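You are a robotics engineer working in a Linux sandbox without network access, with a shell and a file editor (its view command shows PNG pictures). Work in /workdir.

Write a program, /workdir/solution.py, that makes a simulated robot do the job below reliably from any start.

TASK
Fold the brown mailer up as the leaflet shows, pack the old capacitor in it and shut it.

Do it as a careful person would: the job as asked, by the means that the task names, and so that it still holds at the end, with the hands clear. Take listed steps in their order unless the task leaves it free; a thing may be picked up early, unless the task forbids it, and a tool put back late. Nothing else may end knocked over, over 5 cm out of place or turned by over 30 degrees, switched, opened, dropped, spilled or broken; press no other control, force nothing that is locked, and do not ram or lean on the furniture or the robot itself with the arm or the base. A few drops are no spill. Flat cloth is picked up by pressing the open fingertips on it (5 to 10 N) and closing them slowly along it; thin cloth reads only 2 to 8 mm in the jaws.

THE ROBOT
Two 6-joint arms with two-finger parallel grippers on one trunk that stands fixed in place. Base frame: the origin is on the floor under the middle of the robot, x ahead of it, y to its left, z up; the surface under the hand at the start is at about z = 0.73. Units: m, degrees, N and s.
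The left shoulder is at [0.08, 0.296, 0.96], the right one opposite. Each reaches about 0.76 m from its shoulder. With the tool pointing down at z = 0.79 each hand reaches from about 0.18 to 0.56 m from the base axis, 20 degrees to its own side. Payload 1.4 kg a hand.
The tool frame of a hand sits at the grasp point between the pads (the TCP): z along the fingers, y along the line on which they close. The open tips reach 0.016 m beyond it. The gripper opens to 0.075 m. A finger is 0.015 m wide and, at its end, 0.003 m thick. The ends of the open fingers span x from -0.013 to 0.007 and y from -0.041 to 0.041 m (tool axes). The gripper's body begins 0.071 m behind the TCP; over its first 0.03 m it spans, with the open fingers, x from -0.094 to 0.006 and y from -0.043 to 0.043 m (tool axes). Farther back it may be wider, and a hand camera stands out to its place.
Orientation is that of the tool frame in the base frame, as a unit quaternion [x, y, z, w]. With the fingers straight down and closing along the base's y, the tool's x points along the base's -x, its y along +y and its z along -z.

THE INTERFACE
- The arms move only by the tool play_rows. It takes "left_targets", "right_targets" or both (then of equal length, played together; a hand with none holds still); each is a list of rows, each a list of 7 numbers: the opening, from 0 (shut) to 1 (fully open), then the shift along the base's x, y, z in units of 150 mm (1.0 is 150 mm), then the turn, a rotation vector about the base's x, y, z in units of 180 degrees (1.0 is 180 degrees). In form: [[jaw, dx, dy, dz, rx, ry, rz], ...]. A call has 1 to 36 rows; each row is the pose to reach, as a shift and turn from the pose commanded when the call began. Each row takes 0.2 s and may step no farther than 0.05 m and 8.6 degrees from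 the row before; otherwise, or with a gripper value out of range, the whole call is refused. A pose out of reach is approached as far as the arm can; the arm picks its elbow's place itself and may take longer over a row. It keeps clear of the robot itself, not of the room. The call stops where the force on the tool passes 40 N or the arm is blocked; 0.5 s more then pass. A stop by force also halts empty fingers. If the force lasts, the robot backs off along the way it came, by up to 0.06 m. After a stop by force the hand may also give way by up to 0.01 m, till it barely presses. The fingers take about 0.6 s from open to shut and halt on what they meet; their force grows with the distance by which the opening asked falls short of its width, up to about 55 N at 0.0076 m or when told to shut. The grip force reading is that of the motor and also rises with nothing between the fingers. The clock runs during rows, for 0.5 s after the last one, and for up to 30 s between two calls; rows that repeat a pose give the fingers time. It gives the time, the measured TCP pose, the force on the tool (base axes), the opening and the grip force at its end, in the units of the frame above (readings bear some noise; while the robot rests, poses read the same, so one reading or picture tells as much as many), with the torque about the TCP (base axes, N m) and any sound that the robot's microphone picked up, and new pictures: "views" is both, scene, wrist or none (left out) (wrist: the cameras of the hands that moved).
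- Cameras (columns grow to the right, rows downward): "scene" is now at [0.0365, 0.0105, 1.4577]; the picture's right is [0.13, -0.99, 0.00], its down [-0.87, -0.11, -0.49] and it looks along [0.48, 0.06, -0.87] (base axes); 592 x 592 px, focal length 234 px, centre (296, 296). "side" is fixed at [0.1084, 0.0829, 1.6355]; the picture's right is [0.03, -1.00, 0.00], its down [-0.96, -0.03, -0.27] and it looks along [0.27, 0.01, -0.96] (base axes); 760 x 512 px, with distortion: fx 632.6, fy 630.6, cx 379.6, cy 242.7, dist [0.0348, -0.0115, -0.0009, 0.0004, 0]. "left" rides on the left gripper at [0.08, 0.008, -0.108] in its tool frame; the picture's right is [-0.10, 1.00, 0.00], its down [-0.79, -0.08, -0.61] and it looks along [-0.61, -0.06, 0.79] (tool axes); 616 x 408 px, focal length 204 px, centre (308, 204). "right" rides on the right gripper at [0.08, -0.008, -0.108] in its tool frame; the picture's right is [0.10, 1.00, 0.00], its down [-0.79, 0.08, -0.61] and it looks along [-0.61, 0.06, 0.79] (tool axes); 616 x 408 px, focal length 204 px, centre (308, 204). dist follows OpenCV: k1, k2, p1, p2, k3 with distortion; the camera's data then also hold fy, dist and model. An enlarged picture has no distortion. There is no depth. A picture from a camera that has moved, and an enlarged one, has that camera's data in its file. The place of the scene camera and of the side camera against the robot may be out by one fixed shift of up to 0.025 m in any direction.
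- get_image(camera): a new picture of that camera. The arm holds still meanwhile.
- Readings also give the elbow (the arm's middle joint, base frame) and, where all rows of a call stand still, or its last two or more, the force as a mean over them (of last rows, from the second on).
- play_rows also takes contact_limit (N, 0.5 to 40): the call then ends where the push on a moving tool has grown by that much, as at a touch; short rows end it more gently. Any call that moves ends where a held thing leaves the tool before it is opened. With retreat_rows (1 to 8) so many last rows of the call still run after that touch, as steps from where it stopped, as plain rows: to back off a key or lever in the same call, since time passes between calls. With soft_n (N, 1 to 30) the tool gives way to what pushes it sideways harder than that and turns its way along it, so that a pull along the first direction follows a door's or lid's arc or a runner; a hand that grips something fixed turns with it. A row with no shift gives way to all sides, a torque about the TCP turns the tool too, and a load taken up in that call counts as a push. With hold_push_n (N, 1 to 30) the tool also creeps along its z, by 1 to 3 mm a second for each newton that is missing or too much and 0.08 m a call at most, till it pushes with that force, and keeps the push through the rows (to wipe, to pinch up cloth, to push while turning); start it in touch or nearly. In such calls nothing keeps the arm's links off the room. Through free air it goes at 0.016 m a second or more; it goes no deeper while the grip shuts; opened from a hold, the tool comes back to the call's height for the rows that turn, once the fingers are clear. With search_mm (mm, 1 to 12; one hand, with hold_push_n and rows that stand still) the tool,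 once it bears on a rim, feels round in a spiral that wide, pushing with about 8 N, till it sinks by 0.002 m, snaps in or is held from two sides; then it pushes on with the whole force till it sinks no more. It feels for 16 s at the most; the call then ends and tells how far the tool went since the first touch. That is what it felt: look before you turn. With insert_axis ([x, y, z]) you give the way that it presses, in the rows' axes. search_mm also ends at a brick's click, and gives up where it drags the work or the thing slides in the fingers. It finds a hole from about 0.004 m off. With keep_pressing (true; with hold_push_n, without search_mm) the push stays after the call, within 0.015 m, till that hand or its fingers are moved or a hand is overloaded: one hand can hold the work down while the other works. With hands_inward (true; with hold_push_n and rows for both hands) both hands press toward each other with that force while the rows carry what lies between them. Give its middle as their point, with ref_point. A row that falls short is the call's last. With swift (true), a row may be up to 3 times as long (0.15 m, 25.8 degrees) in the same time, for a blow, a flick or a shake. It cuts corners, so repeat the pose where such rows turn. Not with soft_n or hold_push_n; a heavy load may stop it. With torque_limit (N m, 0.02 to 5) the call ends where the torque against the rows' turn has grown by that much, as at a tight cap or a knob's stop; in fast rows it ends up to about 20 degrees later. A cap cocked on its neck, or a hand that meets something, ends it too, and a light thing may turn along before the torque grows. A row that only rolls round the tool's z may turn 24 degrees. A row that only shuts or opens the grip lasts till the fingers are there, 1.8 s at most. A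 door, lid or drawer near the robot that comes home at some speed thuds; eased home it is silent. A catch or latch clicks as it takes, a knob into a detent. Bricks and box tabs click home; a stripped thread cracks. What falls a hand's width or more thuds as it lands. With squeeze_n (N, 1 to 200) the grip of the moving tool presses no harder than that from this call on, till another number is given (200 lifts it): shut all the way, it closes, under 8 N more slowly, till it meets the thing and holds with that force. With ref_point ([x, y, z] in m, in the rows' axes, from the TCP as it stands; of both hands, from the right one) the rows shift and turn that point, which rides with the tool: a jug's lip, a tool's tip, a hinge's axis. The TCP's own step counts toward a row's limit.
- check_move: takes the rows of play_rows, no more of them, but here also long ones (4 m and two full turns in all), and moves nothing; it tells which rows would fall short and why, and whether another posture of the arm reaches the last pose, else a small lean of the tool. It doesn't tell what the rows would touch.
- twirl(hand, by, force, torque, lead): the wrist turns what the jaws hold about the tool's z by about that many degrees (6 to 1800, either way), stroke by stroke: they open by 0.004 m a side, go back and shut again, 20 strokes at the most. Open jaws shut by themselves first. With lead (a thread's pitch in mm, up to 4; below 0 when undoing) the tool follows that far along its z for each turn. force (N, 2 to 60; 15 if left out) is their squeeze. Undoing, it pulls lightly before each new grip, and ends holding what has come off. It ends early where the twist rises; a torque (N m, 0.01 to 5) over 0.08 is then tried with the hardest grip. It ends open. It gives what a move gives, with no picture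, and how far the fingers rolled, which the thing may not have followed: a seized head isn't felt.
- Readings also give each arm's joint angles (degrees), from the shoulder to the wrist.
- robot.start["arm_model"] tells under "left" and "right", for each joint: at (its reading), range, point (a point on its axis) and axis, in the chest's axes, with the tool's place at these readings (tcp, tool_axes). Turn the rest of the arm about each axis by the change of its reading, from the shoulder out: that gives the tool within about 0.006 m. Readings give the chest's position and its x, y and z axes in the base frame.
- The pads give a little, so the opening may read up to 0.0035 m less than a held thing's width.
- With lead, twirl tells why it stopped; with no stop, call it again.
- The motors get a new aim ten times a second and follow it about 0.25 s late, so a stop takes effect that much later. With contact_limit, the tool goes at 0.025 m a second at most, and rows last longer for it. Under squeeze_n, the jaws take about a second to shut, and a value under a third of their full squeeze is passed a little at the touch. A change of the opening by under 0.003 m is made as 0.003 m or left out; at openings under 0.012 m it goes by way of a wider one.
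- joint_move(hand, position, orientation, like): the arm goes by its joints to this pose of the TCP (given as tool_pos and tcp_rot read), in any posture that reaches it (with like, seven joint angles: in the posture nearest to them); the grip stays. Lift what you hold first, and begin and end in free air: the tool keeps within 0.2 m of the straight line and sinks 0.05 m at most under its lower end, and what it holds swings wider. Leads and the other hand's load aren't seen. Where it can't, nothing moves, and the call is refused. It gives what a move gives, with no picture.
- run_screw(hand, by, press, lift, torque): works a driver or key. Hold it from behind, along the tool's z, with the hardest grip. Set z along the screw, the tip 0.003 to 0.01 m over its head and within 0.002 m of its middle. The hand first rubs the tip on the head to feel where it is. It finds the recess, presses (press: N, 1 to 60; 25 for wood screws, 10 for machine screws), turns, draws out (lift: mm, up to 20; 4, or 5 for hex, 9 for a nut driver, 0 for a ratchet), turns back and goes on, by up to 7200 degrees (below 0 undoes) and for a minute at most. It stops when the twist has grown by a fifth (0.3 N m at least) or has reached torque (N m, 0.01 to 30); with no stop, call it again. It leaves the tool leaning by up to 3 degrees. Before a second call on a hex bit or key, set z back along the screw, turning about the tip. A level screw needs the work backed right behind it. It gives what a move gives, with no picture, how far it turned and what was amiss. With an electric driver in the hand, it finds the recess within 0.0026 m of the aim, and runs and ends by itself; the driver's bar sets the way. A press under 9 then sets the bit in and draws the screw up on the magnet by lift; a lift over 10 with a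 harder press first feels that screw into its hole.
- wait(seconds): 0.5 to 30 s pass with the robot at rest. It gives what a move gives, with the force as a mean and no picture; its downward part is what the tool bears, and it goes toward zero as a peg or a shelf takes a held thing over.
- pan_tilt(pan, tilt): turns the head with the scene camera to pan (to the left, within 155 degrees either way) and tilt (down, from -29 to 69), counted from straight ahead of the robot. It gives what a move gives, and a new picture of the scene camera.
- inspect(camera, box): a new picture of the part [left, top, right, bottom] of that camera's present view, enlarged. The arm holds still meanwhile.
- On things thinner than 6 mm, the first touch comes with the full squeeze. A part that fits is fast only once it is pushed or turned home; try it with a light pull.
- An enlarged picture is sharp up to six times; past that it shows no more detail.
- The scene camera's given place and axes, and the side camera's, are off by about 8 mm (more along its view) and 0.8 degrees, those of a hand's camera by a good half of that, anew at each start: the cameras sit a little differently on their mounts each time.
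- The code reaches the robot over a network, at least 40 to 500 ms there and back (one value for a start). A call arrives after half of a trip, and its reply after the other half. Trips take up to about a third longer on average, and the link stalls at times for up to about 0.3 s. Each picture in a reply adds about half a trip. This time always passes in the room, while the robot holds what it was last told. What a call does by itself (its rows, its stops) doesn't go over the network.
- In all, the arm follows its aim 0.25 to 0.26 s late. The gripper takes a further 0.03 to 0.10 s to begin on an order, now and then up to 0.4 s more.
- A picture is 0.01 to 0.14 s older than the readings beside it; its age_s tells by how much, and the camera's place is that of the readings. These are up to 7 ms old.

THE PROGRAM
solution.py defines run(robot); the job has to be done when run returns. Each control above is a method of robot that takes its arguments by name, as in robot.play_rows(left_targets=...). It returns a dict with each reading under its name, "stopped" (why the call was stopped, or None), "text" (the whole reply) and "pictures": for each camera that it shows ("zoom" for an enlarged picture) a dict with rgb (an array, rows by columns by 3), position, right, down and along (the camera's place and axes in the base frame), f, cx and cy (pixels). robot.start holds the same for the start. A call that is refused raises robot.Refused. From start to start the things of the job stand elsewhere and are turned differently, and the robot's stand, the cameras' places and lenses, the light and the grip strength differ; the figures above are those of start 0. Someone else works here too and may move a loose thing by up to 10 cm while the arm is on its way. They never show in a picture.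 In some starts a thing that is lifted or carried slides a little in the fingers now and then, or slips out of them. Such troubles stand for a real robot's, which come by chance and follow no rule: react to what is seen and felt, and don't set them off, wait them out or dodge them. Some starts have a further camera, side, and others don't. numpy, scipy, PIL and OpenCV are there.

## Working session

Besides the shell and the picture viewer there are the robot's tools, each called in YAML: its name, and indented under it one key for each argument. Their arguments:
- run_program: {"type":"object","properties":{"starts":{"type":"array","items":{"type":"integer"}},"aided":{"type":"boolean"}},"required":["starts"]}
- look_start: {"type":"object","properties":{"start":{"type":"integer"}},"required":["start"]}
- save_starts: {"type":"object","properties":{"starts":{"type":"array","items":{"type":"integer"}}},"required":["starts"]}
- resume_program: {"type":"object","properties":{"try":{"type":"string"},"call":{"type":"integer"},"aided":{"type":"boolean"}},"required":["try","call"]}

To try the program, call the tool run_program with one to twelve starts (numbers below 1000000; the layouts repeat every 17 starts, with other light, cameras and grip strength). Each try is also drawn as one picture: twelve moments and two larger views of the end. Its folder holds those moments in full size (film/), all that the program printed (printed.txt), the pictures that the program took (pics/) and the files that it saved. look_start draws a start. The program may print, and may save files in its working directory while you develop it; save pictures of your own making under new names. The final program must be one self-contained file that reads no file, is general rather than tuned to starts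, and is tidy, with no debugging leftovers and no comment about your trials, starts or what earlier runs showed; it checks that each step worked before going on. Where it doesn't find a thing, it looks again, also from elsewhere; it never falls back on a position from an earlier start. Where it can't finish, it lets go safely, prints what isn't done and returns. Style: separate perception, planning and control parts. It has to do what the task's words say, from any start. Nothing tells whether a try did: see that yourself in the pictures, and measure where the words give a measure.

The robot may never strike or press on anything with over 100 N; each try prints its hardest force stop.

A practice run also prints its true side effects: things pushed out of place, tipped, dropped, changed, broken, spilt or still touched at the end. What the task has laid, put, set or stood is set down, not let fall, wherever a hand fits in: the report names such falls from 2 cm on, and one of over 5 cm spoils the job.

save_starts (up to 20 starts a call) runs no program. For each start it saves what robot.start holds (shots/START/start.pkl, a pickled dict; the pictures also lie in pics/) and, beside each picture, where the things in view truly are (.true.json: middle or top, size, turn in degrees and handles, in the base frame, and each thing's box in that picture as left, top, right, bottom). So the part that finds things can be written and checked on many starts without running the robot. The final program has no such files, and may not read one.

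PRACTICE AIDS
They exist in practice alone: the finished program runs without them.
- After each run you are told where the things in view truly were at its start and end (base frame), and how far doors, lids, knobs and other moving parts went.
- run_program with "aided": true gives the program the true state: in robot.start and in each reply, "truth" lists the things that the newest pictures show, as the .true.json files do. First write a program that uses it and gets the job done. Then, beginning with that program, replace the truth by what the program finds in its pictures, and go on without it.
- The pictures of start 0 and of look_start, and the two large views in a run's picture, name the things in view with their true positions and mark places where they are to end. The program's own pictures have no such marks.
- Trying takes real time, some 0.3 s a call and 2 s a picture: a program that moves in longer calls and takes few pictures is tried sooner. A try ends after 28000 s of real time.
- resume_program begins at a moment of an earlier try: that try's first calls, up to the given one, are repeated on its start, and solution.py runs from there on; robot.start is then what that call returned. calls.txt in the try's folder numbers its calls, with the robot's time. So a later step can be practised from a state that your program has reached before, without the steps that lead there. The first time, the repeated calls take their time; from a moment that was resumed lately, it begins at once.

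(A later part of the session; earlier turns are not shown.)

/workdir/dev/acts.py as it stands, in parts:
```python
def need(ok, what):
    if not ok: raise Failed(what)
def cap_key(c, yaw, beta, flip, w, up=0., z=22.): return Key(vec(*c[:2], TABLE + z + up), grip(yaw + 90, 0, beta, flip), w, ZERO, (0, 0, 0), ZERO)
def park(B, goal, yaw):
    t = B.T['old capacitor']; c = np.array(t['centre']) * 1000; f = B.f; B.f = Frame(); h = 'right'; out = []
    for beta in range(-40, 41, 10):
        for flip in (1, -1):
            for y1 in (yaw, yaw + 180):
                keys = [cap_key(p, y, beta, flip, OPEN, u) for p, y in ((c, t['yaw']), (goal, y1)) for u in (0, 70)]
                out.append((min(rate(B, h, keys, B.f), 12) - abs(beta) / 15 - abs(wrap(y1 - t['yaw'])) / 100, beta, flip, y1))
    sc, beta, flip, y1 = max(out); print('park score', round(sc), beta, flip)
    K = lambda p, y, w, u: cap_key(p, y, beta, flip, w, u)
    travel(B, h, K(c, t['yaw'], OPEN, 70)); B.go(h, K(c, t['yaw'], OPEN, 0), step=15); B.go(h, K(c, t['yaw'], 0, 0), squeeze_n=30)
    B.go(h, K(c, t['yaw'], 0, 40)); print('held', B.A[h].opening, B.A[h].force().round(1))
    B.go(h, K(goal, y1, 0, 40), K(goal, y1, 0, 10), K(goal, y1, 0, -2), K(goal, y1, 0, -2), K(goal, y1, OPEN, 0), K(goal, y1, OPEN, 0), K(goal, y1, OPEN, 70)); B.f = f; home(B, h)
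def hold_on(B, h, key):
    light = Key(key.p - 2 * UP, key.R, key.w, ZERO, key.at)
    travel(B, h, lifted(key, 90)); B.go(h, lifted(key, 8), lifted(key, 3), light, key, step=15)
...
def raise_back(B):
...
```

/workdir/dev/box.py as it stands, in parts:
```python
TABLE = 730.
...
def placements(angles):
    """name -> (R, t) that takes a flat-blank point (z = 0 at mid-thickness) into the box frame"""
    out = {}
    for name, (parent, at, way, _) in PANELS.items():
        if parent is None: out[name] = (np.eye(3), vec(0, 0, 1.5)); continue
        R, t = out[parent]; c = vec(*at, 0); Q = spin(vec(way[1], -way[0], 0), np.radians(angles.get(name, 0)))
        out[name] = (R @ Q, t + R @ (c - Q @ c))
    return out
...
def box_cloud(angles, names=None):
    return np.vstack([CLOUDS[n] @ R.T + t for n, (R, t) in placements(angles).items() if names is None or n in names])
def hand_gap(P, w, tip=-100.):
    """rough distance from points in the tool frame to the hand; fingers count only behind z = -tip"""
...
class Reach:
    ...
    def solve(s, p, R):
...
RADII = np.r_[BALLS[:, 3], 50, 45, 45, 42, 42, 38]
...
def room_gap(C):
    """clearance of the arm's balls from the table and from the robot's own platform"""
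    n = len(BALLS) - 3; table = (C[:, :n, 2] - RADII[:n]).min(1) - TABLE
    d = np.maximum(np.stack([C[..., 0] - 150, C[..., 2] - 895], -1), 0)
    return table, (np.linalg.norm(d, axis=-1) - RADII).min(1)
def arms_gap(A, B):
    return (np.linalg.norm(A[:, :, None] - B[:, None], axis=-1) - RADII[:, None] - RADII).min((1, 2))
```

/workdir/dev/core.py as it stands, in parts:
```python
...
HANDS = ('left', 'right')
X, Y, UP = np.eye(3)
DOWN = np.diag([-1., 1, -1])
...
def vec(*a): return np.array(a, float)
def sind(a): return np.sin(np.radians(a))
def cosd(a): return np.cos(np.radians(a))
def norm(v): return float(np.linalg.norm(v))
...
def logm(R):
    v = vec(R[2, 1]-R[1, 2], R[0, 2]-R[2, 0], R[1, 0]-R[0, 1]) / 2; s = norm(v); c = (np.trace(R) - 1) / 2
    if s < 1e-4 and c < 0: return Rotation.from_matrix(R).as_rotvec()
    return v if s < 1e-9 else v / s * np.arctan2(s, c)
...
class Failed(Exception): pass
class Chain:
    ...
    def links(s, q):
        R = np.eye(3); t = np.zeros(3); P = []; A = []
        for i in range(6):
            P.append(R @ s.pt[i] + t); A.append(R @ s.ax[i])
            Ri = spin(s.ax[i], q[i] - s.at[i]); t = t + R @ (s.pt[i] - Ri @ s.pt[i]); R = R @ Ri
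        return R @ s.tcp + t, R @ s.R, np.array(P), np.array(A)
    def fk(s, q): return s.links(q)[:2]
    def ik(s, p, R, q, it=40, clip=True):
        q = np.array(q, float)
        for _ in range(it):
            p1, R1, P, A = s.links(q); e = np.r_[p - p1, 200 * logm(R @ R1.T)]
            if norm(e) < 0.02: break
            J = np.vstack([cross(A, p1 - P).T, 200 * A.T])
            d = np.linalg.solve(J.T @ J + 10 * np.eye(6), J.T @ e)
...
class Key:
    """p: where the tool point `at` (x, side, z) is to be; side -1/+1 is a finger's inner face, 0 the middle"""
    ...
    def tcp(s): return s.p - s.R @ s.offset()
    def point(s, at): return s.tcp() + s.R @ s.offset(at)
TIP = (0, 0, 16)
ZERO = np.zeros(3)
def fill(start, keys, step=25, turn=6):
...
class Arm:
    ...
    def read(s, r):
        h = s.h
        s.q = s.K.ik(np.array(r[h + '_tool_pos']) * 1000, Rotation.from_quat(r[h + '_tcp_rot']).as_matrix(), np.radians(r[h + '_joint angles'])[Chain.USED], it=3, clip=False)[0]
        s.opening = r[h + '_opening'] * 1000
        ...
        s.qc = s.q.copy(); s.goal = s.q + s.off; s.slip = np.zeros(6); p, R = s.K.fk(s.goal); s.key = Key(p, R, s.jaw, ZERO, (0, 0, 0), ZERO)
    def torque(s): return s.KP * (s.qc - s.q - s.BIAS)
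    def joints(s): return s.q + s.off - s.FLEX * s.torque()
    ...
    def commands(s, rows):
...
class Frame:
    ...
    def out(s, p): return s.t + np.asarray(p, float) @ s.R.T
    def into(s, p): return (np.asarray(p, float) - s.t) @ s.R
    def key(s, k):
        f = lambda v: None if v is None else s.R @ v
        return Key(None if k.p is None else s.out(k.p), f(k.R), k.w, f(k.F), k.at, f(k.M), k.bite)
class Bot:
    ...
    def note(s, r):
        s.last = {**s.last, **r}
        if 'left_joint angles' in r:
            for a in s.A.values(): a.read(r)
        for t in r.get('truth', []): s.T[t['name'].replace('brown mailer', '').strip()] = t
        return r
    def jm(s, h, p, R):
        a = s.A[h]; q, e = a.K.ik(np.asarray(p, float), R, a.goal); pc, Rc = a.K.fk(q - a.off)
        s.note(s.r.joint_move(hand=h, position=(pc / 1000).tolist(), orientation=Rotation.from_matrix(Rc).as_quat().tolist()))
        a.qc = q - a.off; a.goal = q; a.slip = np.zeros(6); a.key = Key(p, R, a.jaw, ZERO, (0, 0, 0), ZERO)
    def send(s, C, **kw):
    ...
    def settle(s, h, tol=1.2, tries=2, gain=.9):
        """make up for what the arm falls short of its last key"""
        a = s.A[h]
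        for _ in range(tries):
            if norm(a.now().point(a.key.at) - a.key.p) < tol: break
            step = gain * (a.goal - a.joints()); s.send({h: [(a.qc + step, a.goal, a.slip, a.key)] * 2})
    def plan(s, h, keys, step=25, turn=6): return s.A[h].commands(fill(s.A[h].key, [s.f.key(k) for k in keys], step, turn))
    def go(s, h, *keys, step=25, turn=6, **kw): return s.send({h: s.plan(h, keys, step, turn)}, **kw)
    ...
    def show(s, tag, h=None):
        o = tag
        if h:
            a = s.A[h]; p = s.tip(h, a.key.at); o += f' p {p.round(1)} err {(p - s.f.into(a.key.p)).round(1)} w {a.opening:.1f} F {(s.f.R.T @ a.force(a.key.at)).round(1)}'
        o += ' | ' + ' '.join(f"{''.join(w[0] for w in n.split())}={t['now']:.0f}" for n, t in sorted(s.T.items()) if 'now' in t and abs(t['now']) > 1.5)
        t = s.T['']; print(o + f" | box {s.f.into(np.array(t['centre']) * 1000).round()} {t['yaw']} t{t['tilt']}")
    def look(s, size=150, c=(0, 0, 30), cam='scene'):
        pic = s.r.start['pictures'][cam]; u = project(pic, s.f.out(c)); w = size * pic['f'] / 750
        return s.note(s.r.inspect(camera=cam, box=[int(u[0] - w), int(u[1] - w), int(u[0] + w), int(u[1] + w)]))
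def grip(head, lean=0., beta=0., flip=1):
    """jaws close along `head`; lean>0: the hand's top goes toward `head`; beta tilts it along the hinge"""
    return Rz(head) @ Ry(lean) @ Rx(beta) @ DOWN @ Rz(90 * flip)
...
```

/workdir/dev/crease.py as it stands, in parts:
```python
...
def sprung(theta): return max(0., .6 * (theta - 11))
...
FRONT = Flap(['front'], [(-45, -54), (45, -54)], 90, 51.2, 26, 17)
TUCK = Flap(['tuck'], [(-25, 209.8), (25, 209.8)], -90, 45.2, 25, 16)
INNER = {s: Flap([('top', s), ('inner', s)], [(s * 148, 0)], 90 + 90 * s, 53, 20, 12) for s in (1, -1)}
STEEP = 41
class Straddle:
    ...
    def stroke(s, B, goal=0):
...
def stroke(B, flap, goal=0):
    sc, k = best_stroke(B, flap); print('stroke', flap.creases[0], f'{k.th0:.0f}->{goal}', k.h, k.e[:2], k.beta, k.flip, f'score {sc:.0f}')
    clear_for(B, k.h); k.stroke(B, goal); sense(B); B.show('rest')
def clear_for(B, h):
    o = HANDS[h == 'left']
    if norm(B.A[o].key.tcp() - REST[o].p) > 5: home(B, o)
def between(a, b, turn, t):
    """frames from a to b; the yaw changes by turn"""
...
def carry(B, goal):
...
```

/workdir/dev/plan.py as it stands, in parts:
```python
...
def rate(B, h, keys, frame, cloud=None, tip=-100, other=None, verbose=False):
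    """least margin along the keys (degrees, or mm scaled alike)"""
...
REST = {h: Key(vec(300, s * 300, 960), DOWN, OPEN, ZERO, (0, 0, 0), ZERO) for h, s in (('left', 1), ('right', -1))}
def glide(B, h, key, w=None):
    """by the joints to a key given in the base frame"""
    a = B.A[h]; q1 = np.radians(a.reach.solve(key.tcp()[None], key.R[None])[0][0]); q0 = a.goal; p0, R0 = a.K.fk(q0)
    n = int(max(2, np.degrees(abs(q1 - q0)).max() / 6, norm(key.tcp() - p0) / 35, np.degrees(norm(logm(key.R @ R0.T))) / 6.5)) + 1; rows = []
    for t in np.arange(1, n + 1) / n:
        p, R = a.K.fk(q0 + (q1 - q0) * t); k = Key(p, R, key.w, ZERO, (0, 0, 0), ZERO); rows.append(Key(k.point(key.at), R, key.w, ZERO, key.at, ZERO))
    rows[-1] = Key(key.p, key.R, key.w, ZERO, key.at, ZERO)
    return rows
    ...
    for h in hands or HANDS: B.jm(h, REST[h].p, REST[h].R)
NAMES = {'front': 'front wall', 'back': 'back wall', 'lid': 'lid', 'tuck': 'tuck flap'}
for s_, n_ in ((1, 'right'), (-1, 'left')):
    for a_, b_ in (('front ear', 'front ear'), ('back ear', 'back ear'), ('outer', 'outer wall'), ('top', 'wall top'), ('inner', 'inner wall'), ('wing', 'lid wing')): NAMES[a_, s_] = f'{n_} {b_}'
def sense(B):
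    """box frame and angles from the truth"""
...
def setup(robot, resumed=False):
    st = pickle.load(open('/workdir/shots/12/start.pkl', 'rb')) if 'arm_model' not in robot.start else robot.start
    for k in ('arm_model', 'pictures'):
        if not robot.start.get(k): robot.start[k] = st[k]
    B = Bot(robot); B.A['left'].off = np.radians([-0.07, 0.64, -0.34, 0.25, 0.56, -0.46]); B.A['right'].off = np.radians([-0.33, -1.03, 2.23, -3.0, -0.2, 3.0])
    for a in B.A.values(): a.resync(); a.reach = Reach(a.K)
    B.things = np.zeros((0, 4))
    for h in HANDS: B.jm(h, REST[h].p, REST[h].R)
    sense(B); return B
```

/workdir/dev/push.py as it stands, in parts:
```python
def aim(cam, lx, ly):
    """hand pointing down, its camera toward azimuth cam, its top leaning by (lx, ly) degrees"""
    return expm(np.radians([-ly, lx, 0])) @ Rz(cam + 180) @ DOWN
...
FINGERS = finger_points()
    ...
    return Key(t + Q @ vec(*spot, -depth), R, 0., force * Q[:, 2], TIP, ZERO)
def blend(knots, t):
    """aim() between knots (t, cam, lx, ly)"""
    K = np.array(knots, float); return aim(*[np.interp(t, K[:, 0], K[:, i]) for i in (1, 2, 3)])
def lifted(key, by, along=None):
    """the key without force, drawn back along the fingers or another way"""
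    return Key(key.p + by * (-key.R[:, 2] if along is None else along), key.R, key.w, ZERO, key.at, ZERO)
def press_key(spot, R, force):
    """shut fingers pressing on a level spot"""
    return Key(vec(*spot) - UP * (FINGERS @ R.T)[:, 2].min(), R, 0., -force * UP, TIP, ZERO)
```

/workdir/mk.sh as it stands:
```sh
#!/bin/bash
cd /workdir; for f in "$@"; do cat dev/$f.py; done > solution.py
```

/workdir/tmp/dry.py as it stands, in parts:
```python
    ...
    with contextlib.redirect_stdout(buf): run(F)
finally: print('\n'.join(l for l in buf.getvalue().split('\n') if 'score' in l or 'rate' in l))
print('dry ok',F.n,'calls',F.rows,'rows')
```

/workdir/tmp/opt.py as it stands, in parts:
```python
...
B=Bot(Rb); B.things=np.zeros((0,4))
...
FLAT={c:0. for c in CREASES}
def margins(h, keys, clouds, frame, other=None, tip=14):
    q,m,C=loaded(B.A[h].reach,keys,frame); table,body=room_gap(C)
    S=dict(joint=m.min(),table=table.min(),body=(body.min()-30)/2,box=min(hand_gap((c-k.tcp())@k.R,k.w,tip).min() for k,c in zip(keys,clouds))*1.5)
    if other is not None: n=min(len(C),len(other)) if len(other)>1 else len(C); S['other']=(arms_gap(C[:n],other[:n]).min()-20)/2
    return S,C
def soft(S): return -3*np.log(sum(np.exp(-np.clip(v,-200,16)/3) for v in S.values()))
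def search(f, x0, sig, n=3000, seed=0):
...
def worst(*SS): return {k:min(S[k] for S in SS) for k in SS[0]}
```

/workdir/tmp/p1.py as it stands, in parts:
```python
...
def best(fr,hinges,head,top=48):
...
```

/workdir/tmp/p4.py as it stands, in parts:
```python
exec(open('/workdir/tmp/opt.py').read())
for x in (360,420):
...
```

```bash
cd /workdir; python3 - <<'P'
s=open('dev/plan.py').read()
old=s[s.index("def glide("):s.index("NAMES = {")]
new='''def joint_line(K, way, step):
    """joint positions along a list of corners, at most about `step` degrees apart"""
    Q = [way[0]]
    for a, b in zip(way, way[1:]):
        (p0, R0), (p1, R1) = K.fk(a), K.fk(b)
        n = int(max(np.degrees(abs(b - a)).max(), norm(p1 - p0) / 6, np.degrees(norm(logm(R1 @ R0.T)))) / step) + 1
        Q += [a + (b - a) * t for t in np.arange(1, n + 1) / n]
    return np.array(Q)
def arm_balls(a):
    p, R = a.K.fk(a.goal); return a.reach.solve(p[None], R[None])[2]
def clearances(B, h, Q, w, cloud):
    p, R = B.A[h].K.fk_many(Q); C = B.A[h].reach.solve(p, R)[2]; table, body = room_gap(C)
    gaps = [table, body - 22, p[:, 2] - 16 - w / 2 * abs(R[:, 2, 1]) - TABLE, arms_gap(C, arm_balls(B.A[HANDS[h == 'left']])) - 12,
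            hand_gap((cloud - p[:, None]) @ R, w).min(1), (np.linalg.norm(C[:, -6:, None] - cloud[::5], axis=-1).min(2) - RADII[-6:]).min(1)]
    if len(B.things): gaps.append((np.linalg.norm(C[:, :, None] - B.things[:, :3], axis=-1) - RADII[:, None] - B.things[:, 3]).min((1, 2)))
    return np.min(gaps, 0)
def route(B, h, key):
    """rows that take a hand through free air to a key given in the base frame"""
    a = B.A[h]; cloud = B.f.out(box_cloud(B.angles))[::2]; w = max(a.key.w, key.w)
    def joints(p, R):
        q, m, _ = a.reach.solve(p[None], R[None]); return [np.radians(q[0])] if m[0] > -2 else None
    def detours(p, R): return [[]] + [q for d in (60, 130) for v in (UP, -R[:, 2], a.inward(p)) if (q := joints(p + d * v, R))]
    end = joints(key.tcp(), key.R); need(end, f'the {h} hand cannot reach {key.p.round()}')
    ways = [[a.goal] + u + m + v + end for u in detours(*a.K.fk(a.goal)) for v in detours(key.tcp(), key.R) for m in ([], joints(REST[h].p, DOWN))]
    ways.sort(key=lambda way: abs(np.diff(way, axis=0)).max(1).sum() + .05 * len(way)); best = None
    for way in ways:
        Q = joint_line(a.K, way, 4); g = clearances(B, h, Q, w, cloud); n = np.arange(len(Q))
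        lack = (np.minimum(25, np.minimum(g[0] + 3 * n, g[-1] + 3 * n[::-1])) - g).max()
        if best is None or lack < best[0] - 1: best = lack, way
        if lack < 2: break
    if best[0] > 10: print('  tight route', h, round(best[0]))
    p, R = a.K.fk_many(joint_line(a.K, best[1], 6)[1:])
    return [Key(Key(u, V, key.w, ZERO, (0, 0, 0)).point(key.at), V, key.w, ZERO, key.at, ZERO) for u, V in zip(p, R)]
def travel(B, h, key): B.send({h: B.A[h].commands(route(B, h, B.f.key(key)))})
def home(B, *hands):
    for h in hands or HANDS:
        if norm(B.A[h].key.tcp() - REST[h].p) > 5: B.send({h: B.A[h].commands(route(B, h, REST[h]))}); B.jm(h, REST[h].p, REST[h].R)
'''
s=s.replace(old,new)
s="def need(ok, what):\n    if not ok: raise Failed(what)\n"+s
s=s.replace("    for h in HANDS: B.jm(h, REST[h].p, REST[h].R)\n    sense(B)","    for h in HANDS: B.jm(h, REST[h].p, REST[h].R)\n    B.note(robot.get_image(camera='scene')); sense(B)")
open('dev/plan.py','w').write(s)
s=open('dev/acts.py').read()
s=s.replace("def need(ok, what):\n    if not ok: raise Failed(what)\n","")
s=s[:s.index("def hold_on")]
s=s.replace("B.f = Frame(); h","h").replace("rate(B, h, keys, B.f)","rate(B, h, keys, Frame())").replace("K = lambda p, y, w, u: cap_key(p, y, beta, flip, w, u)","K = lambda p, y, w, u: f.inverse().key(cap_key(p, y, beta, flip, w, u))")
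open('dev/acts.py','w').write(s)
s=open('dev/core.py').read()
s=s.replace("    def fk(s, q): return s.links(q)[:2]\n","""    def fk(s, q): return s.links(q)[:2]
    def fk_many(s, Q):
        R = np.eye(3); t = np.zeros((3, 1))
        for i in range(6):
            Ri = Rotation.from_rotvec((Q[:, i:i + 1] - s.at[i]) * s.ax[i]).as_matrix(); t = t + R @ (s.pt[i] - Ri @ s.pt[i])[..., None]; R = R @ Ri
        return R @ s.tcp + t[..., 0], R @ s.R
""")
s=s.replace("    def torque(s)","    def inward(s, p):\n        d = (s.K.pt[0] - p) * vec(1, 1, 0); return .7 * (d / norm(d) + UP)\n    def torque(s)")
s=s.replace("    def key(s, k):\n        f =","    def inverse(s): return Frame(s.into(ZERO), -s.yaw)\n    def key(s, k):\n        f =")
open('dev/core.py','w').write(s)
s=open('dev/crease.py').read()
s=s.replace("""def clear_for(B, h):
    o = HANDS[h == 'left']
    if norm(B.A[o].key.tcp() - REST[o].p) > 5: home(B, o)
""","def clear_for(B, h): home(B, HANDS[h == 'left'])\n").replace("STEEP = 41","STEEP = 37")
open('dev/crease.py','w').write(s)
s=open('dev/push.py').read()
s=s.replace('''def blend(knots, t):
    """aim() between knots (t, cam, lx, ly)"""
    K = np.array(knots, float); return aim(*[np.interp(t, K[:, 0], K[:, i]) for i in (1, 2, 3)])''','''def blend(knots, t, s=1):
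    """aim() between knots (t, cam, lx, ly); s = -1 mirrors it"""
    K = np.array(knots, float); cam, lx, ly = [np.interp(t, K[:, 0], K[:, i]) for i in (1, 2, 3)]
    return aim(90 + s * (cam - 90), s * lx, ly)''')
open('dev/push.py','w').write(s)
P
cat > dev/ops.py <<'P'
class Push:
    """one hand (hold) presses the box on the table, the other goes through the stages; a stage is a list of (key, box angles)"""
    def __init__(s, hand, hold, angles): s.hand = hand; s.hold = hold; s.angles = angles; s.stages = {}
    def add(s, stage, key, state): s.stages.setdefault(stage, []).append((key, {**s.angles, **state}))
    def touch(s, stage, state, panel, spot, R, force=0., gap=0., back=0., up=0.):
        key = touch({**s.angles, **state}, panel, spot, R, force, gap); key.p = key.p - back * R[:, 2] + up * UP
        key.p[2] = max(key.p[2], 4 - (FINGERS @ R.T)[:, 2].min()); s.add(stage, key, state); return key
def steps(a, b, size): return np.linspace(a, b, int(abs(b - a) / size) + 2)[1:]
def holder(pose, z, force, s=1):
    x, y, *tilt = pose; return press_key((s * x, y, z), blend([(0, *tilt)], 0, s), force)
HAND = {1: 'right', -1: 'left'}
TILTS = {
 'lift': dict(knots=[(0, 336, 40, 38), (90, 311, 23, 34), (130, 315, 21, 33)], hold=(-135, -15, 301, -15, -38)),
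 'back': dict(knots=[(60, 336, 20, 38), (100, 311, 23, 34), (155, 319, 19, 32)], hold=(-135, -15, 301, -15, -38)),
 'back ear': dict(knots=[(0, 230, 33, -39), (90, 269, 29, -43), (150, 255, 24, -50)], hold=(-34, -7, 177, -34, -6)),
 'front ear': dict(knots=[(0, 340, 25, -12), (90, 234, 28, -31), (150, 209, 37, 3)], hold=(-46, 14, 269, -6, -42)),
 'side': dict(knots=[(0, 270, 30, -20), (90, 270, 15, -35), (180, 270, 10, -35)], hold=(-46, 0, 269, -20, -35)),
 'wing': dict(knots=[(0, 270, 30, -10), (90, 270, 30, -30), (150, 270, 20, -45)], hold=(-25, 0, 269, -25, -35)),
 'tuck': dict(knots=[(0, 270, 10, -20), (45, 270, 15, -30), (72, 270, 15, -35)], hold=(-95, -25, 180, -25, -10))}
def lift_back(A, T=TILTS['lift']):
    """a fingertip under the tuck swings the lid and the back wall up"""
    P = Push('right', holder(T['hold'], 3, 15), A); spot = (-45, 240)
    def at(stage, t, lid, force=0., **kw): return P.touch(stage, {'back': t, 'lid': A['lid'] + lid}, 'tuck', spot, blend(T['knots'], t), force, **kw)
    a = A['back']; first = at('push', a, 0); out = lifted(first, 22, Y)
    P.add('in', lifted(out, 60, UP), {}); P.add('in', lifted(out, 8, UP), {}); P.add('in', out, {})
    for t in steps(a, 88, 15): at('push', t, min(12, t - a), 2.2)
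    at('out', 65, 6, 1.); at('out', 46, 0); at('out', 46, 0, gap=25); at('out', 46, 0, gap=25, back=40)
    return P
def wall_push(A, goal, T=TILTS['back']):
    """a fingertip on the back wall bends it over until it stays upright"""
    P = Push('right', holder(T['hold'], 3, 17), A); a = A['back']; rest = sprung(goal)
    def at(stage, t, force=0., **kw): P.touch(stage, {'back': t, 'lid': min(A['lid'], 1.7 * (145 - t))}, 'back', (-45, 95), blend(T['knots'], t), force, **kw)
    at('in', a, gap=12, back=90); at('in', a, gap=12); at('in', a)
    for t in steps(a, goal, 12): at('push', t, min(8, (t - a) / 5) + 2 * (t > 146))
    for t in steps(goal, rest, 20): at('out', t, 6 * (t - rest) / (goal - rest))
    at('out', rest, gap=15); at('out', rest, gap=15, back=90)
    return P
def flap_push(A, name, goal, T=None):
    """a fingertip swings an ear or a wing round its upright crease"""
    kind, s = name; T = T or TILTS[kind]; a = A[name]; rest = sprung(goal) + 3
    spot, force, give, z = {'back ear': ((128, 79), 1.6, 0, 3), 'front ear': ((128, -79), 1.6, 0, 3), 'wing': ((114, 166), 3.4, 12, 35)}[kind]
    P = Push(HAND[s], holder(T['hold'], z, 12, s), A)
    def at(stage, t, load=0., **kw):
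        P.touch(stage, {name: t, 'lid': A['lid'] + give * load * cosd(t)}, name, (s * spot[0], spot[1]), blend(T['knots'], t, s), force * load, **kw)
    at('in', a, gap=12, back=65); at('in', a, gap=12); at('in', a)
    for t in steps(a, goal, 15): at('push', t, min(1, (t - a) / 30))
    for t in steps(goal, rest, 20): at('out', t, .8 * (t - rest) / (goal - rest))
    at('out', rest, gap=12); at('out', rest, gap=12, back=65)
    return P
def roll_side(A, s, T=TILTS['side']):
    """the inner finger raises a side and rolls it over; the outer one then backs the wall, and the jaws press the tabs home"""
    P = Push(HAND[s], holder(T['hold'], 3, 14, s), A); outer, top, inner = [(n, s) for n in ('outer', 'top', 'inner')]; curl = A[top] + A[inner]
    def state(o, bend):
        share = A[top] + (90 - A[top]) * max(0, bend - curl) / (180 - curl); return {outer: o, top: share, inner: bend - share}
    def at(stage, o, bend, force=0., w=0., R=None, **kw):
        R = blend(T['knots'], o + max(0, bend - curl) * 90 / (110 - curl) * (o > 89), s) if R is None else R
        k = P.touch(stage, state(o, bend), inner, (s * 186, -5), R, force, **kw); k.w = w; k.at = (0, -s * np.sign(R[0, 1]), 16); return k
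    a = A[outer]; first = at('push', a, curl); out = lifted(first, 25, s * X)
    P.add('in', lifted(out, 60, UP), {}); P.add('in', lifted(out, 8, UP), {}); P.add('in', out, {})
    for o in steps(a, 90, 15): at('push', o, curl + min(8, o - a), 2.)
    for b in steps(curl + 8, 110, 12): at('roll', 90, b, 3.8, w=np.interp(b, (curl + 8, max(curl + 30, 75)), (0, 56)))
    R = P.stages['roll'][-1][0].R; square = grip(0, 0, np.degrees(np.arctan2(-R[1, 2], -R[2, 2])) * -1, np.sign(R[0, 1]) * np.sign(grip(0)[0, 1]))
    at('squeeze', 90, 130, 3., w=42, R=square)
    for w, z in ((25, 26), (0, 22)): P.add('squeeze', Key(vec(s * 90, -5, z), square, w, -3 * UP, TIP, ZERO), state(90, 180 - 1.3 * w))
    for z in (24, 90): P.add('out', Key(vec(s * 90, -5, 24) - (z - 24) * square[:, 2], square, 30., ZERO, TIP, ZERO), state(90, 180))
    return P
def tuck_in(A, T=TILTS['tuck']):
    """a fingertip on the tuck brings the lid down and steers the tuck in behind the front wall"""
    P = Push('right', holder(T['hold'], 54, 16), A); a, b = A['lid'], A['tuck']
    def at(stage, lid, tuck, force=0., **kw):
        k = P.touch(stage, {'lid': lid, 'tuck': tuck}, 'tuck', (10, 241), blend(T['knots'], lid), force, **kw)
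        if tuck > 75: k.F = force * vec(0, sind(lid), -cosd(lid))
    at('in', a, b, gap=12, back=50); at('in', a, b, gap=12); at('in', a, b)
    for lid, tuck, force in ((a + 12, b + 6, 2), (35, b + 14, 3.5), (48, 80, 6.5), (53, 96, 9), (56, 112, 10.5)): at('push', max(a, lid), max(b, tuck), force)
    for lid, tuck in ((62, 112), (68, 108), (73, 103)): at('enter', lid, tuck, 9.5)
    at('out', 73, 100, 0, gap=4); at('out', 73, 100, 0, gap=4, back=70)
    return P
def hold_on(B, h, key):
    light = Key(key.p - 2 * UP, key.R, key.w, ZERO, key.at)
    travel(B, h, lifted(key, 90)); B.go(h, lifted(key, 8), lifted(key, 3), light, key, step=15)
def let_go(B, h):
    key = B.A[h].key; B.send({h: B.A[h].commands(fill(key, [lifted(key, 0), lifted(key, 90)]))})
def perform(B, P, tag=''):
    h = P.hand; o = HANDS[h == 'left']; home(B, h); hold_on(B, o, P.hold); travel(B, h, P.stages['in'][0][0])
    for name in sorted(P.stages, key=lambda n: n != 'in'):
        B.go(h, *[k for k, _ in P.stages[name]], step=12, **({'squeeze_n': 45} if name == 'squeeze' else {}))
        if name in ('in', 'push', 'roll'): B.settle(h)
        if name != 'out': B.show(f' {tag} {name}', h)
    B.angles = P.stages['out'][-1][1]; home(B, h); let_go(B, o); home(B, o); sense(B); B.show(tag + ' done')
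P
cat > tmp/o3.py <<'P'
exec(open('/workdir/tmp/opt.py').read()); exec(open('/workdir/dev/ops.py').read())
which=sys.argv[1]; TK=float(sys.argv[2]); X2=float(sys.argv[3])
def both(**k): return {(n.replace('_',' '),s):v for n,v in k.items() for s in (1,-1)}
A1={**FLAT,'front':86,'tuck':TK,**both(front_ear=-35,inner=45)}
A2={**A1,'back':85,'lid':4,**both(back_ear=-15)}
A3={**A2,**both(back_ear=88,front_ear=88)}
A4={**A3,'front':89,'back':89,**both(outer=90,top=90,inner=90)}
P1=[Frame([x,50,730],-150) for x in (375,430)]; P2=[Frame([X2,0,730],-90)]
make,frames={'lift':(lambda T:lift_back(A1,T),P1),'back':(lambda T:wall_push({**A2,'back':46},155,T),P1),
 'back ear':(lambda T:flap_push(A2,('back ear',1),152,T),P2),'front ear':(lambda T:flap_push({**A2,**both(back_ear=88)},('front ear',1),152,T),P2),
 'side':(lambda T:roll_side({**A3,('inner',1):23,('outer',-1):90,('top',-1):90,('inner',-1):90},1,T),P2),'wing':(lambda T:flap_push({**A4,('wing',-1):90},('wing',1),155,T),P2),
 'tuck':(lambda T:tuck_in({**A4,**both(wing=90)},T),P2)}[which]
T0=TILTS[which]; ts=[k[0] for k in T0['knots']]
def unpack(x):
    h=np.array(x[9:14],float)
    if which in('lift','back'): h[0]=np.clip(h[0],-135,-110); h[1]=np.clip(h[1],-20,20)
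    elif which=='wing': h[0]=np.clip(h[0],-30,30); h[1]=np.clip(h[1],-14,6)
    elif which=='tuck': h[0]=-95; h[1]=np.clip(h[1],-35,10)
    else: h[0]=np.clip(h[0],-60,60); h[1]=np.clip(h[1],-30,30)
    return dict(knots=[(t,*x[3*i:3*i+3]) for i,t in enumerate(ts)],hold=tuple(h))
P0=make(T0); ALL=[kv for st_ in P0.stages.values() for kv in st_]; idx=sorted(set(range(0,len(ALL),2))|{len(ALL)-1}|{i for i,kv in enumerate(ALL) if any(kv is st_[-1] or kv is st_[0] for st_ in P0.stages.values())})
def cl(a):
    c=box_cloud(a); return c[c[:,2]>4]
CL=[cl(ALL[i][1]) for i in idx]; CH=np.vstack([c[k%3::3] for k,c in enumerate(CL[::2])]+[CL[0]])
if which in('lift','back'): CH=np.vstack([c[k%2::2] for k,c in enumerate(CL)])
def g(P,frame):
    A=[kv for st_ in P.stages.values() for kv in st_]; keys=[A[i][0] for i in idx]; o=HANDS[P.hand=='left']
    Sh,Ch=margins(o,[P.hold,lifted(P.hold,90)],[CH,CL[0]],frame,tip=14 if which!='tuck' else 25)
    S,C=margins(P.hand,keys,CL,frame,tip=34); S['other']=(arms_gap(C,Ch[:1]).min()-20)/2
    S.update({'h'+k:v for k,v in Sh.items()})
    return S
PN={'lift':'tuck','back':'back','side':('inner',1),'tuck':'tuck'}.get(which,(which,1))
def f(x):
    P=make(unpack(x)); S=worst(*[g(P,fr) for fr in frames]); sink=0
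    for st_ in ('push','roll','enter'):
        for k,a in P.stages.get(st_,[])[1::2]:
            if k.F is not None and norm(k.F)>1.5: Q,t=placements(a)[PN]; sink=max(sink,abs((k.p-t)@Q[:,2]+0)-(Q.T@(k.p-t))[2]*0)
    S['sink']=30-2*max(0,sink-(8 if which in('back ear','lift','side') else 4))
    return soft(S),S
x0=[v for k in T0['knots'] for v in k[1:]]+list(T0['hold'])
sig=[25,10,10]*3+[12,12,25,10,10]
if which=='side': sig[6]=2; sig[7]=3; sig[3]=8
print(which,TK,X2,'start',round(f(np.array(x0,float))[0],1)); v,x,S=search(f,x0,sig,n=int(sys.argv[4])); T=unpack(x)
print(v,f"'{which}': dict(knots={[tuple(int(u) for u in k) for k in T['knots']]}, hold={tuple(int(u) for u in T['hold'])})",S)
P
export OMP_NUM_THREADS=1 OPENBLAS_NUM_THREADS=1; time (for w in lift back "back ear" "front ear" side wing tuck; do python3 tmp/o3.py "$w" 47 420 24 2>&1 | tail -3; done)
```

```text
lift 47.0 420.0 start 1.1
5.2 'lift': dict(knots=[(0, 337, 44, 35), (90, 299, 35, 23), (130, 341, 23, 25)], hold=(-135, -20, 318, -12, -44)) {'joint': 12, 'table': 33, 'body': 70, 'box': 10, 'other': 64, 'hjoint': 11, 'htable': 43, 'hbody': 78, 'hbox': 8, 'sink': 30}
back 47.0 420.0 start -31.1
-19.3 'back': dict(knots=[(60, 258, 9, 51), (100, 302, 32, 29), (155, 363, 21, 28)], hold=(-110, -19, 270, -13, -38)) {'joint': -13, 'table': 8, 'body': 54, 'box': -18, 'other': 6, 'hjoint': 15, 'htable': 32, 'hbody': 91, 'hbox': -13, 'sink': 24}
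back ear 47.0 420.0 start 1.9
4.5 'back ear': dict(knots=[(0, 202, 36, -29), (90, 266, 33, -47), (150, 257, 21, -47)], hold=(-52, 1, 171, -30, -9)) {'joint': 19, 'table': 22, 'body': 19, 'box': 5, 'other': 21, 'hjoint': 32, 'htable': 55, 'hbody': 73, 'hbox': 24, 'sink': 27}
front ear 47.0 420.0 start 0.5
-1.1 'front ear': dict(knots=[(0, 312, 28, -2), (90, 231, 32, -35), (150, 211, 34, 6)], hold=(-60, 22, 263, -2, -45)) {'joint': 22, 'table': 46, 'body': 14, 'box': 7, 'other': 16, 'hjoint': 30, 'htable': 16, 'hbody': 10, 'hbox': 19, 'sink': -1}
side 47.0 420.0 start -7.5
-7.0 'side': dict(knots=[(0, 271, 37, -10), (90, 265, 33, -48), (180, 269, 13, -35)], hold=(-22, 2, 253, -24, -46)) {'joint': 29, 'table': 52, 'body': 13, 'box': -5, 'other': 5, 'hjoint': 19, 'htable': -1, 'hbody': 5, 'hbox': -3, 'sink': 26}
wing 47.0 420.0 start -11.8
3.7 'wing': dict(knots=[(0, 271, 37, 0), (90, 255, 48, -43), (150, 253, 29, -45)], hold=(-1, 2, 253, -29, -46)) {'joint': 9, 'table': 110, 'body': 25, 'box': 11, 'other': 19, 'hjoint': 22, 'htable': 26, 'hbody': 6, 'hbox': 9, 'sink': 22}
tuck 47.0 420.0 start -15.2
5.5 'tuck': dict(knots=[(0, 257, 24, -10), (45, 266, 10, -40), (72, 253, 0, -23)], hold=(-95, -35, 150, -43, -20)) {'joint': 15, 'table': 120, 'body': 7, 'box': 19, 'other': 13, 'hjoint': 17, 'htable': 87, 'hbody': 32, 'hbox': 24, 'sink': 14}
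real	0m4.328s
user	0m3.976s
sys	0m0.277s
```

```bash
cd /workdir; python3 - <<'P'
s=open('dev/ops.py').read()
old=s[s.index("def lift_back"):s.index("def flap_push")]
new='''def raise_back(A, goal, T=TILTS['back']):
    """a fingertip under the tuck swings the lid up, slides down it onto the back wall and bends that over"""
    P = Push('right', holder(T['hold'], 3, 15), A); a = A['back']; rest = sprung(goal)
    def at(stage, t, lid, panel, y, force=0., slide=0., **kw):
        state = {'back': t, 'lid': lid}; k = P.touch(stage, state, panel, (-45, y), blend(T['knots'], t), force, **kw)
        k.F = k.F - slide * force * placements({**A, **state})[panel][0][:, 1]; return k
    out = lifted(at('push', a, A['lid'], 'tuck', 238), 22, Y)
    P.add('in', lifted(out, 60, UP), {}); P.add('in', lifted(out, 8, UP), {}); P.add('in', out, {})
    for t in steps(a, max(a + 5, 65), 15): at('push', t, min(12, A['lid'] + t - a), 'tuck', 236, 2.2)
    for t, lid, y, force in ((76, 11, 206, 2.2), (88, 9, 165, 2.8), (100, 8, 135, 3.6), (112, 5, 114, 5)): at('push', max(a + 5, t), lid, 'lid', y, force, .55)
    for t, lid, y, force, slide in ((124, 3, 99, 7, .55), (140, 3, 96, 8, .2), (goal, 1.7 * (145 - goal), 96, 10, 0)): at('push', t, lid, 'back', y, force, slide)
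    for t in steps(goal, rest + 8, 20): at('out', t, 3, 'back', 96, 6 * (t - rest) / (goal - rest))
    at('out', rest, 4, 'back', 96, gap=18); at('out', rest, 4, 'back', 96, gap=25, back=70)
    return P
'''
s=s.replace(old,new)
import re
s=re.sub(r" 'lift': dict.*\n 'back': dict.*\n"," 'back': dict(knots=[(0, 336, 40, 38), (90, 311, 23, 34), (155, 319, 19, 32)], hold=(-135, -15, 301, -15, -38)),\n",s)
open('dev/ops.py','w').write(s)
s=open('tmp/o3.py').read()
s=s.replace("'lift':(lambda T:lift_back(A1,T),P1),'back':(lambda T:wall_push({**A2,'back':46},155,T),P1),","'back':(lambda T:raise_back(A1,154,T),P1),")
s=s.replace("if k.F is not None and norm(k.F)>1.5:","if k.F is not None and norm(k.F)>(6.5 if which=='back' else 1.5):")
open('tmp/o3.py','w').write(s)
P
export OMP_NUM_THREADS=1 OPENBLAS_NUM_THREADS=1; time (printf '%s\n' back "back ear" "front ear" side wing tuck | xargs -P2 -I{} sh -c 'python3 tmp/o3.py "{}" 47 420 4000 2>&1 | tail -1')
```

```text
9.0 'back ear': dict(knots=[(0, 230, 32, -24), (90, 269, 29, -43), (150, 255, 24, -50)], hold=(-34, -7, 175, -32, -6)) {'joint': 24, 'table': 25, 'body': 22, 'box': 15, 'other': 16, 'hjoint': 30, 'htable': 49, 'hbody': 75, 'hbox': 18, 'sink': 25}
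6.7 'back': dict(knots=[(0, 344, 46, 39), (90, 305, 25, 34), (155, 312, 25, 32)], hold=(-135, -20, 301, -10, -49)) {'joint': 13, 'table': 18, 'body': 62, 'box': 9, 'other': 42, 'hjoint': 16, 'htable': 20, 'hbody': 78, 'hbox': 16, 'sink': 30}
9.0 'front ear': dict(knots=[(0, 346, 26, -16), (90, 232, 27, -31), (150, 193, 28, 7)], hold=(-48, 17, 276, -10, -36)) {'joint': 22, 'table': 61, 'body': 17, 'box': 16, 'other': 16, 'hjoint': 29, 'htable': 39, 'hbody': 17, 'hbox': 16, 'sink': 16}
-3.0 'side': dict(knots=[(0, 270, 30, -20), (90, 270, 16, -44), (180, 270, 10, -27)], hold=(-38, 2, 276, -15, -31)) {'joint': 35, 'table': 59, 'body': 22, 'box': -3, 'other': 14, 'hjoint': 26, 'htable': 50, 'hbody': 15, 'hbox': 13, 'sink': 21}
8.9 'wing': dict(knots=[(0, 267, 44, -4), (90, 275, 32, -33), (150, 276, 29, -54)], hold=(-30, -2, 197, -28, -40)) {'joint': 16, 'table': 85, 'body': 34, 'box': 16, 'other': 16, 'hjoint': 25, 'htable': 52, 'hbody': 32, 'hbox': 15, 'sink': 22}
9.0 'tuck': dict(knots=[(0, 270, 11, -22), (45, 267, 10, -30), (72, 227, 2, -24)], hold=(-95, -27, 181, -44, -11)) {'joint': 16, 'table': 123, 'body': 16, 'box': 16, 'other': 21, 'hjoint': 27, 'htable': 68, 'hbody': 66, 'hbox': 16, 'sink': 16}
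real	2m2.773s
user	3m57.170s
sys	0m0.244s
```

```bash
cd /workdir; python3 - <<'P'
s=open('dev/ops.py').read()
old=s[s.index("TILTS = {"):s.index("def raise_back")]
new='''TILTS = {
 'back': dict(knots=[(0, 340, 43, 38), (90, 305, 25, 34), (155, 312, 25, 32)], hold=(-135, -18, 301, -12, -44)),
 'back ear': dict(knots=[(0, 230, 32, -24), (90, 269, 29, -43), (150, 255, 24, -50)], hold=(-34, -7, 175, -32, -6)),
 'front ear': dict(knots=[(0, 346, 26, -16), (90, 232, 27, -31), (150, 193, 28, 7)], hold=(-48, 17, 276, -10, -36)),
 'side': dict(knots=[(0, 270, 30, -20), (90, 270, 16, -42), (180, 270, 10, -33)], hold=(-38, 2, 276, -15, -31)),
 'wing': dict(knots=[(0, 267, 44, -4), (90, 275, 32, -33), (150, 276, 29, -54)], hold=(-30, -2, 197, -28, -40)),
 'tuck': dict(knots=[(0, 270, 11, -22), (45, 267, 10, -30), (72, 250, 5, -27)], hold=(-95, -27, 181, -40, -11))}
'''
s=s.replace(old,new)
old=s[s.index("    R = P.stages['roll']"):s.index("    at('squeeze', 90, 130")]
s=s.replace(old,"    square = aim(270, 0, T['knots'][-1][3])\n")
open('dev/ops.py','w').write(s)
P
cat > dev/e1.py <<'P'
def run(robot):
    B=setup(robot)
    park(B,vec(330,-370),0)
    for s in (1,-1): stroke(B,INNER[s])
    carry(B,Frame([410,50,730],-150))
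    for i in range(6):
        a=B.angles['front']
        if a>82: break
        stroke(B,FRONT,140 if a<60 else 165)
    need(B.angles['front']>70,'front')
    stroke(B,TUCK); stroke(B,TUCK); need(B.angles['tuck']>15,'tuck')
    perform(B,raise_back(B.angles,154),'back'); need(B.angles['back']>70,'back')
    carry(B,Frame([420,0,730],-90)); need(abs(B.f.yaw+90)<8,'carry')
    for e in ('back ear','front ear'):
        for s in (1,-1): perform(B,flap_push(B.angles,(e,s),152),e)
    B.look(200)
P
./mk.sh core box plan crease push acts ops e1; time python3 tmp/dry.py 2>&1 | tail -8; sed -i "s/if 'score' in l or 'rate' in l/if 'score' in l or 'rate' in l or 'tight' in l/" tmp/dry.py;  python3 tmp/dry.py 2>&1 | grep tight
```

```text
stroke front 0->140 right [ 45. -54.] 20 -1 score 7
stroke front 26->140 right [ 45. -54.] 20 -1 score 7
stroke front 46->140 right [ 45. -54.] 20 -1 score 11
stroke front 77->165 right [ 45. -54.] 20 -1 score 11
stroke tuck 0->0 right [ 25.  209.8] -20 1 score 9
stroke tuck 30->0 right [ 25.  209.8] -20 1 score 7
carry front right [ 45. -54.] 20 -1 score 11
dry ok 180 calls 1525 rows
real	0m3.355s
user	0m3.498s
sys	0m0.056s
```

run_program:
  starts: [12]
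  aided: true

```text
start 12: the program crashed; ended at 314 s after 138 calls; force stops 0; side effects: none; picture: runs/038_start12/film.png
truly, at the start (base frame, m): brown mailer middle [0.408, -0.046, 0.731], turned -96.0 degrees; old capacitor middle [0.505, -0.298, 0.746], turned -76.0 degrees; brown mailer inside top [0.412, -0.046, 0.733], turned -96.0 degrees; brown mailer left front ear middle [0.343, 0.076, 0.731], turned to -0.0 degrees (shut 90.0, open 0.0); brown mailer left outer wall middle [0.421, 0.073, 0.731], turned to -0.0 degrees (shut 90.0, open 0.0); brown mailer front wall middle [0.329, -0.037, 0.731], turned to 0.0 degrees (shut 90.0, open 0.0); brown mailer left wall top middle [0.424, 0.101, 0.731], turned to 0.0 degrees (shut 90.0, open 0.0); brown mailer left inner wall middle [0.427, 0.129, 0.731], turned to 0.0 degrees (shut 90.0, open 0.0); brown mailer left back ear middle [0.498, 0.059, 0.731], turned to 0.0 degrees (shut 90.0, open 0.0); brown mailer right inner wall middle [0.389, -0.221, 0.731], turned to 0.0 degrees (shut 90.0, open 0.0); brown mailer right front ear middle [0.318, -0.15, 0.731], turned to -0.0 degrees (shut 90.0, open 0.0); brown mailer right wall top middle [0.392, -0.193, 0.731], turned to 0.0 degrees (shut 90.0, open 0.0); brown mailer back wall middle [0.487, -0.054, 0.731], turned to -0.0 degrees (shut 90.0, open 0.0); brown mailer right outer wall middle [0.395, -0.164, 0.731], turned to -0.0 degrees (shut 90.0, open 0.0); brown mailer right back ear middle [0.473, -0.167, 0.731], turned to 0.0 degrees (shut 90.0, open 0.0); brown mailer left lid wing middle [0.577, 0.037, 0.731], turned to 0.0 degrees (shut 90.0, open 0.0)
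truly, at the end (base frame, m): brown mailer middle [0.419, 0.049, 0.732], turned -150.0 degrees; old capacitor middle [0.329, -0.372, 0.746], turned 0.0 degrees; brown mailer inside top [0.421, 0.045, 0.733], turned -150.0 degrees; brown mailer front wall middle [0.391, 0.097, 0.757], turned to 86.4 degrees (shut 90.0, open 0.0); brown mailer right lid wing middle [0.41, -0.139, 0.732], turned to 0.1 degrees (shut 90.0, open 0.0); brown mailer left front ear middle [0.479, 0.162, 0.755], turned to -33.9 degrees (shut 90.0, open 0.0); brown mailer right front ear middle [0.29, 0.054, 0.755], turned to -33.9 degrees (shut 90.0, open 0.0); brown mailer right back ear middle [0.359, -0.076, 0.732], turned to 0.1 degrees (shut 90.0, open 0.0); brown mailer right inner wall middle [0.272, -0.035, 0.75], turned to 45.6 degrees (shut 90.0, open 0.0); brown mailer tuck flap middle [0.529, -0.144, 0.751], turned to 55.9 degrees (shut 90.0, open 0.0); brown mailer right wall top middle [0.29, -0.025, 0.732], turned to 0.3 degrees (shut 90.0, open 0.0); brown mailer left outer wall middle [0.522, 0.108, 0.732], turned to -0.0 degrees (shut 90.0, open 0.0); brown mailer right outer wall middle [0.315, -0.011, 0.732], turned to 0.2 degrees (shut 90.0, open 0.0); brown mailer lid middle [0.497, -0.088, 0.732], turned to 0.7 degrees (shut 90.0, open 0.0); brown mailer left wall top middle [0.547, 0.122, 0.732], turned to 0.4 degrees (shut 90.0, open 0.0); brown mailer left inner wall middle [0.57, 0.135, 0.741], turned to 22.0 degrees (shut 90.0, open 0.0)
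truly, parts that move: brown mailer left front ear turns from 90 (shut) to 0 (open) degrees: -0 at the start, -64.4 to -0 on the way, -33.9 at the end; brown mailer left outer wall turns from 90 (shut) to 0 (open) degrees: -0 at the start, -0.1 to -0 on the way, -0 at the end; brown mailer front wall turns from 90 (shut) to 0 (open) degrees: 0 at the start, 0 to 157.3 on the way, 86.4 at the end; brown mailer left wall top turns from 90 (shut) to 0 (open) degrees: 0 at the start, 0 to 12.7 on the way, 0.4 at the end; brown mailer left inner wall turns from 90 (shut) to 0 (open) degrees: 0 at the start, 0 to 50.4 on the way, 22 at the end; brown mailer left back ear turns from 90 (shut) to 0 (open) degrees: 0 at the start, 0 to 0.3 on the way, 0.3 at the end; brown mailer right inner wall turns from 90 (shut) to 0 (open) degrees: 0 at the start, 0 to 91 on the way, 45.6 at the end; brown mailer right front ear turns from 90 (shut) to 0 (open) degrees: -0 at the start, -64.4 to 0.1 on the way, -33.9 at the end
 -150.0 t0
stroke front 24->140 right [ 45. -54.] 20 -1 score 7
  shut: w 66.1 gf 13.9 F 26 lean 0.2 d 22.6/24 z 8.2 [24.4]
  top 85: w 46.8 gf 8.5 F 30 lean 41.1 d 18.0/24 z 7.2 [87.2]
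rest | fw=43 liw=22 riw=46 | box [-1. -0.  2.] -150.0 t0
stroke front 43->140 right [ 45. -54.] 20 -1 score 10
  top 93 w 55.4: w 54.9 gf 0.1 F 26 lean 41.5 d 29.6/33 z 7.9 [89.8]
  to 140 w 20.6: w 20.1 gf 0.1 F 26 lean 41.1 d 29.5/33 z 8.7 [134.8]
rest | fw=70 liw=22 riw=46 | box [-0. -0.  2.] -150.0 t0
stroke front 70->165 right [ 45. -54.] 20 -1 score 11
  top 120 w 49.1: w 45.6 gf 0.1 F 26 lean 40.6 d 49.8/53 z 9.5 [121.2]
  to 165 w 15.5: w 20.9 gf 10.2 F 22 lean 43.6 d 43.9/53 z 11.6 [149.7]
rest | fw=81 lfe=-23 liw=22 rfe=-23 riw=46 | box [0. 0. 2.] -150.0 t0
stroke front 81->165 right [ 45. -54.] 20 -1 score 11
  top 131 w 39.6: w 39.0 gf 0.0 F 28 lean 40.6 d 51.7/54 z 8.8 [130.7]
  to 165 w 15.8: w 19.2 gf 5.1 F 27 lean 42.0 d 48.1/54 z 10.2 [157.3]
rest | fw=86 lfe=-34 liw=22 rfe=-34 riw=46 | box [0. 0. 1.] -150.0 t0
stroke tuck 0->0 right [ 25.  209.8] -20 1 score 9
  shut: w 67.3 gf 13.3 F 25 lean -1.7 d 22.2/25 z 5.3 [0.1]
  top 61: w 40.0 gf 0.2 F 27 lean 40.5 d 19.3/25 z 10.0 [20.7]
rest | fw=86 lfe=-34 liw=22 rfe=-34 riw=46 tf=21 | box [0. 0. 2.] -150.0 t0
stroke tuck 21->0 right [ 25.  209.8] -20 1 score 8
  shut: w 71.2 gf 14.5 F 25 lean 0.5 d 28.4/28 z 5.1 [21.0]
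  top 89: w 41.8 gf 0.1 F 28 lean 40.6 d 24.4/28 z 8.1 [102.8]
rest | fw=86 lfe=-34 liw=22 rfe=-34 riw=46 tf=56 | box [0. 0. 2.] -150.0 t0
 back in p [-46.2 251.9  21.1] err [-1.2 -0.3 -0.7] w 0.0 F [ 0.4 -0.2 -0.1] | fw=86 lfe=-34 liw=22 rfe=-34 riw=46 tf=56 | box [0. 0. 2.] -150.0 t0
 back push p [-43.4   7.    7.3] err [  1.6 -11.  -16.1] w 0.0 F [-1.3 -1.4 -2.5] | fw=86 lfe=-34 liw=22 rfe=-34 riw=46 tf=56 | box [-0. -1.  2.] -150.0 t0
back done | fw=86 lfe=-34 liw=22 rfe=-34 riw=46 tf=56 | box [-0. -0.  2.] -150.0 t0
Traceback (most recent call last):
  File "solution.py", line 616, in run
    perform(B,raise_back(B.angles,154),'back'); need(B.angles['back']>70,'back')
                                                ~~~~^^^^^^^^^^^^^^^^^^^^^^^^^^^^
  File "solution.py", line 301, in need
    if not ok: raise Failed(what)
               ^^^^^^^^^^^^^^^^^^
<run_path>.Failed: back
```

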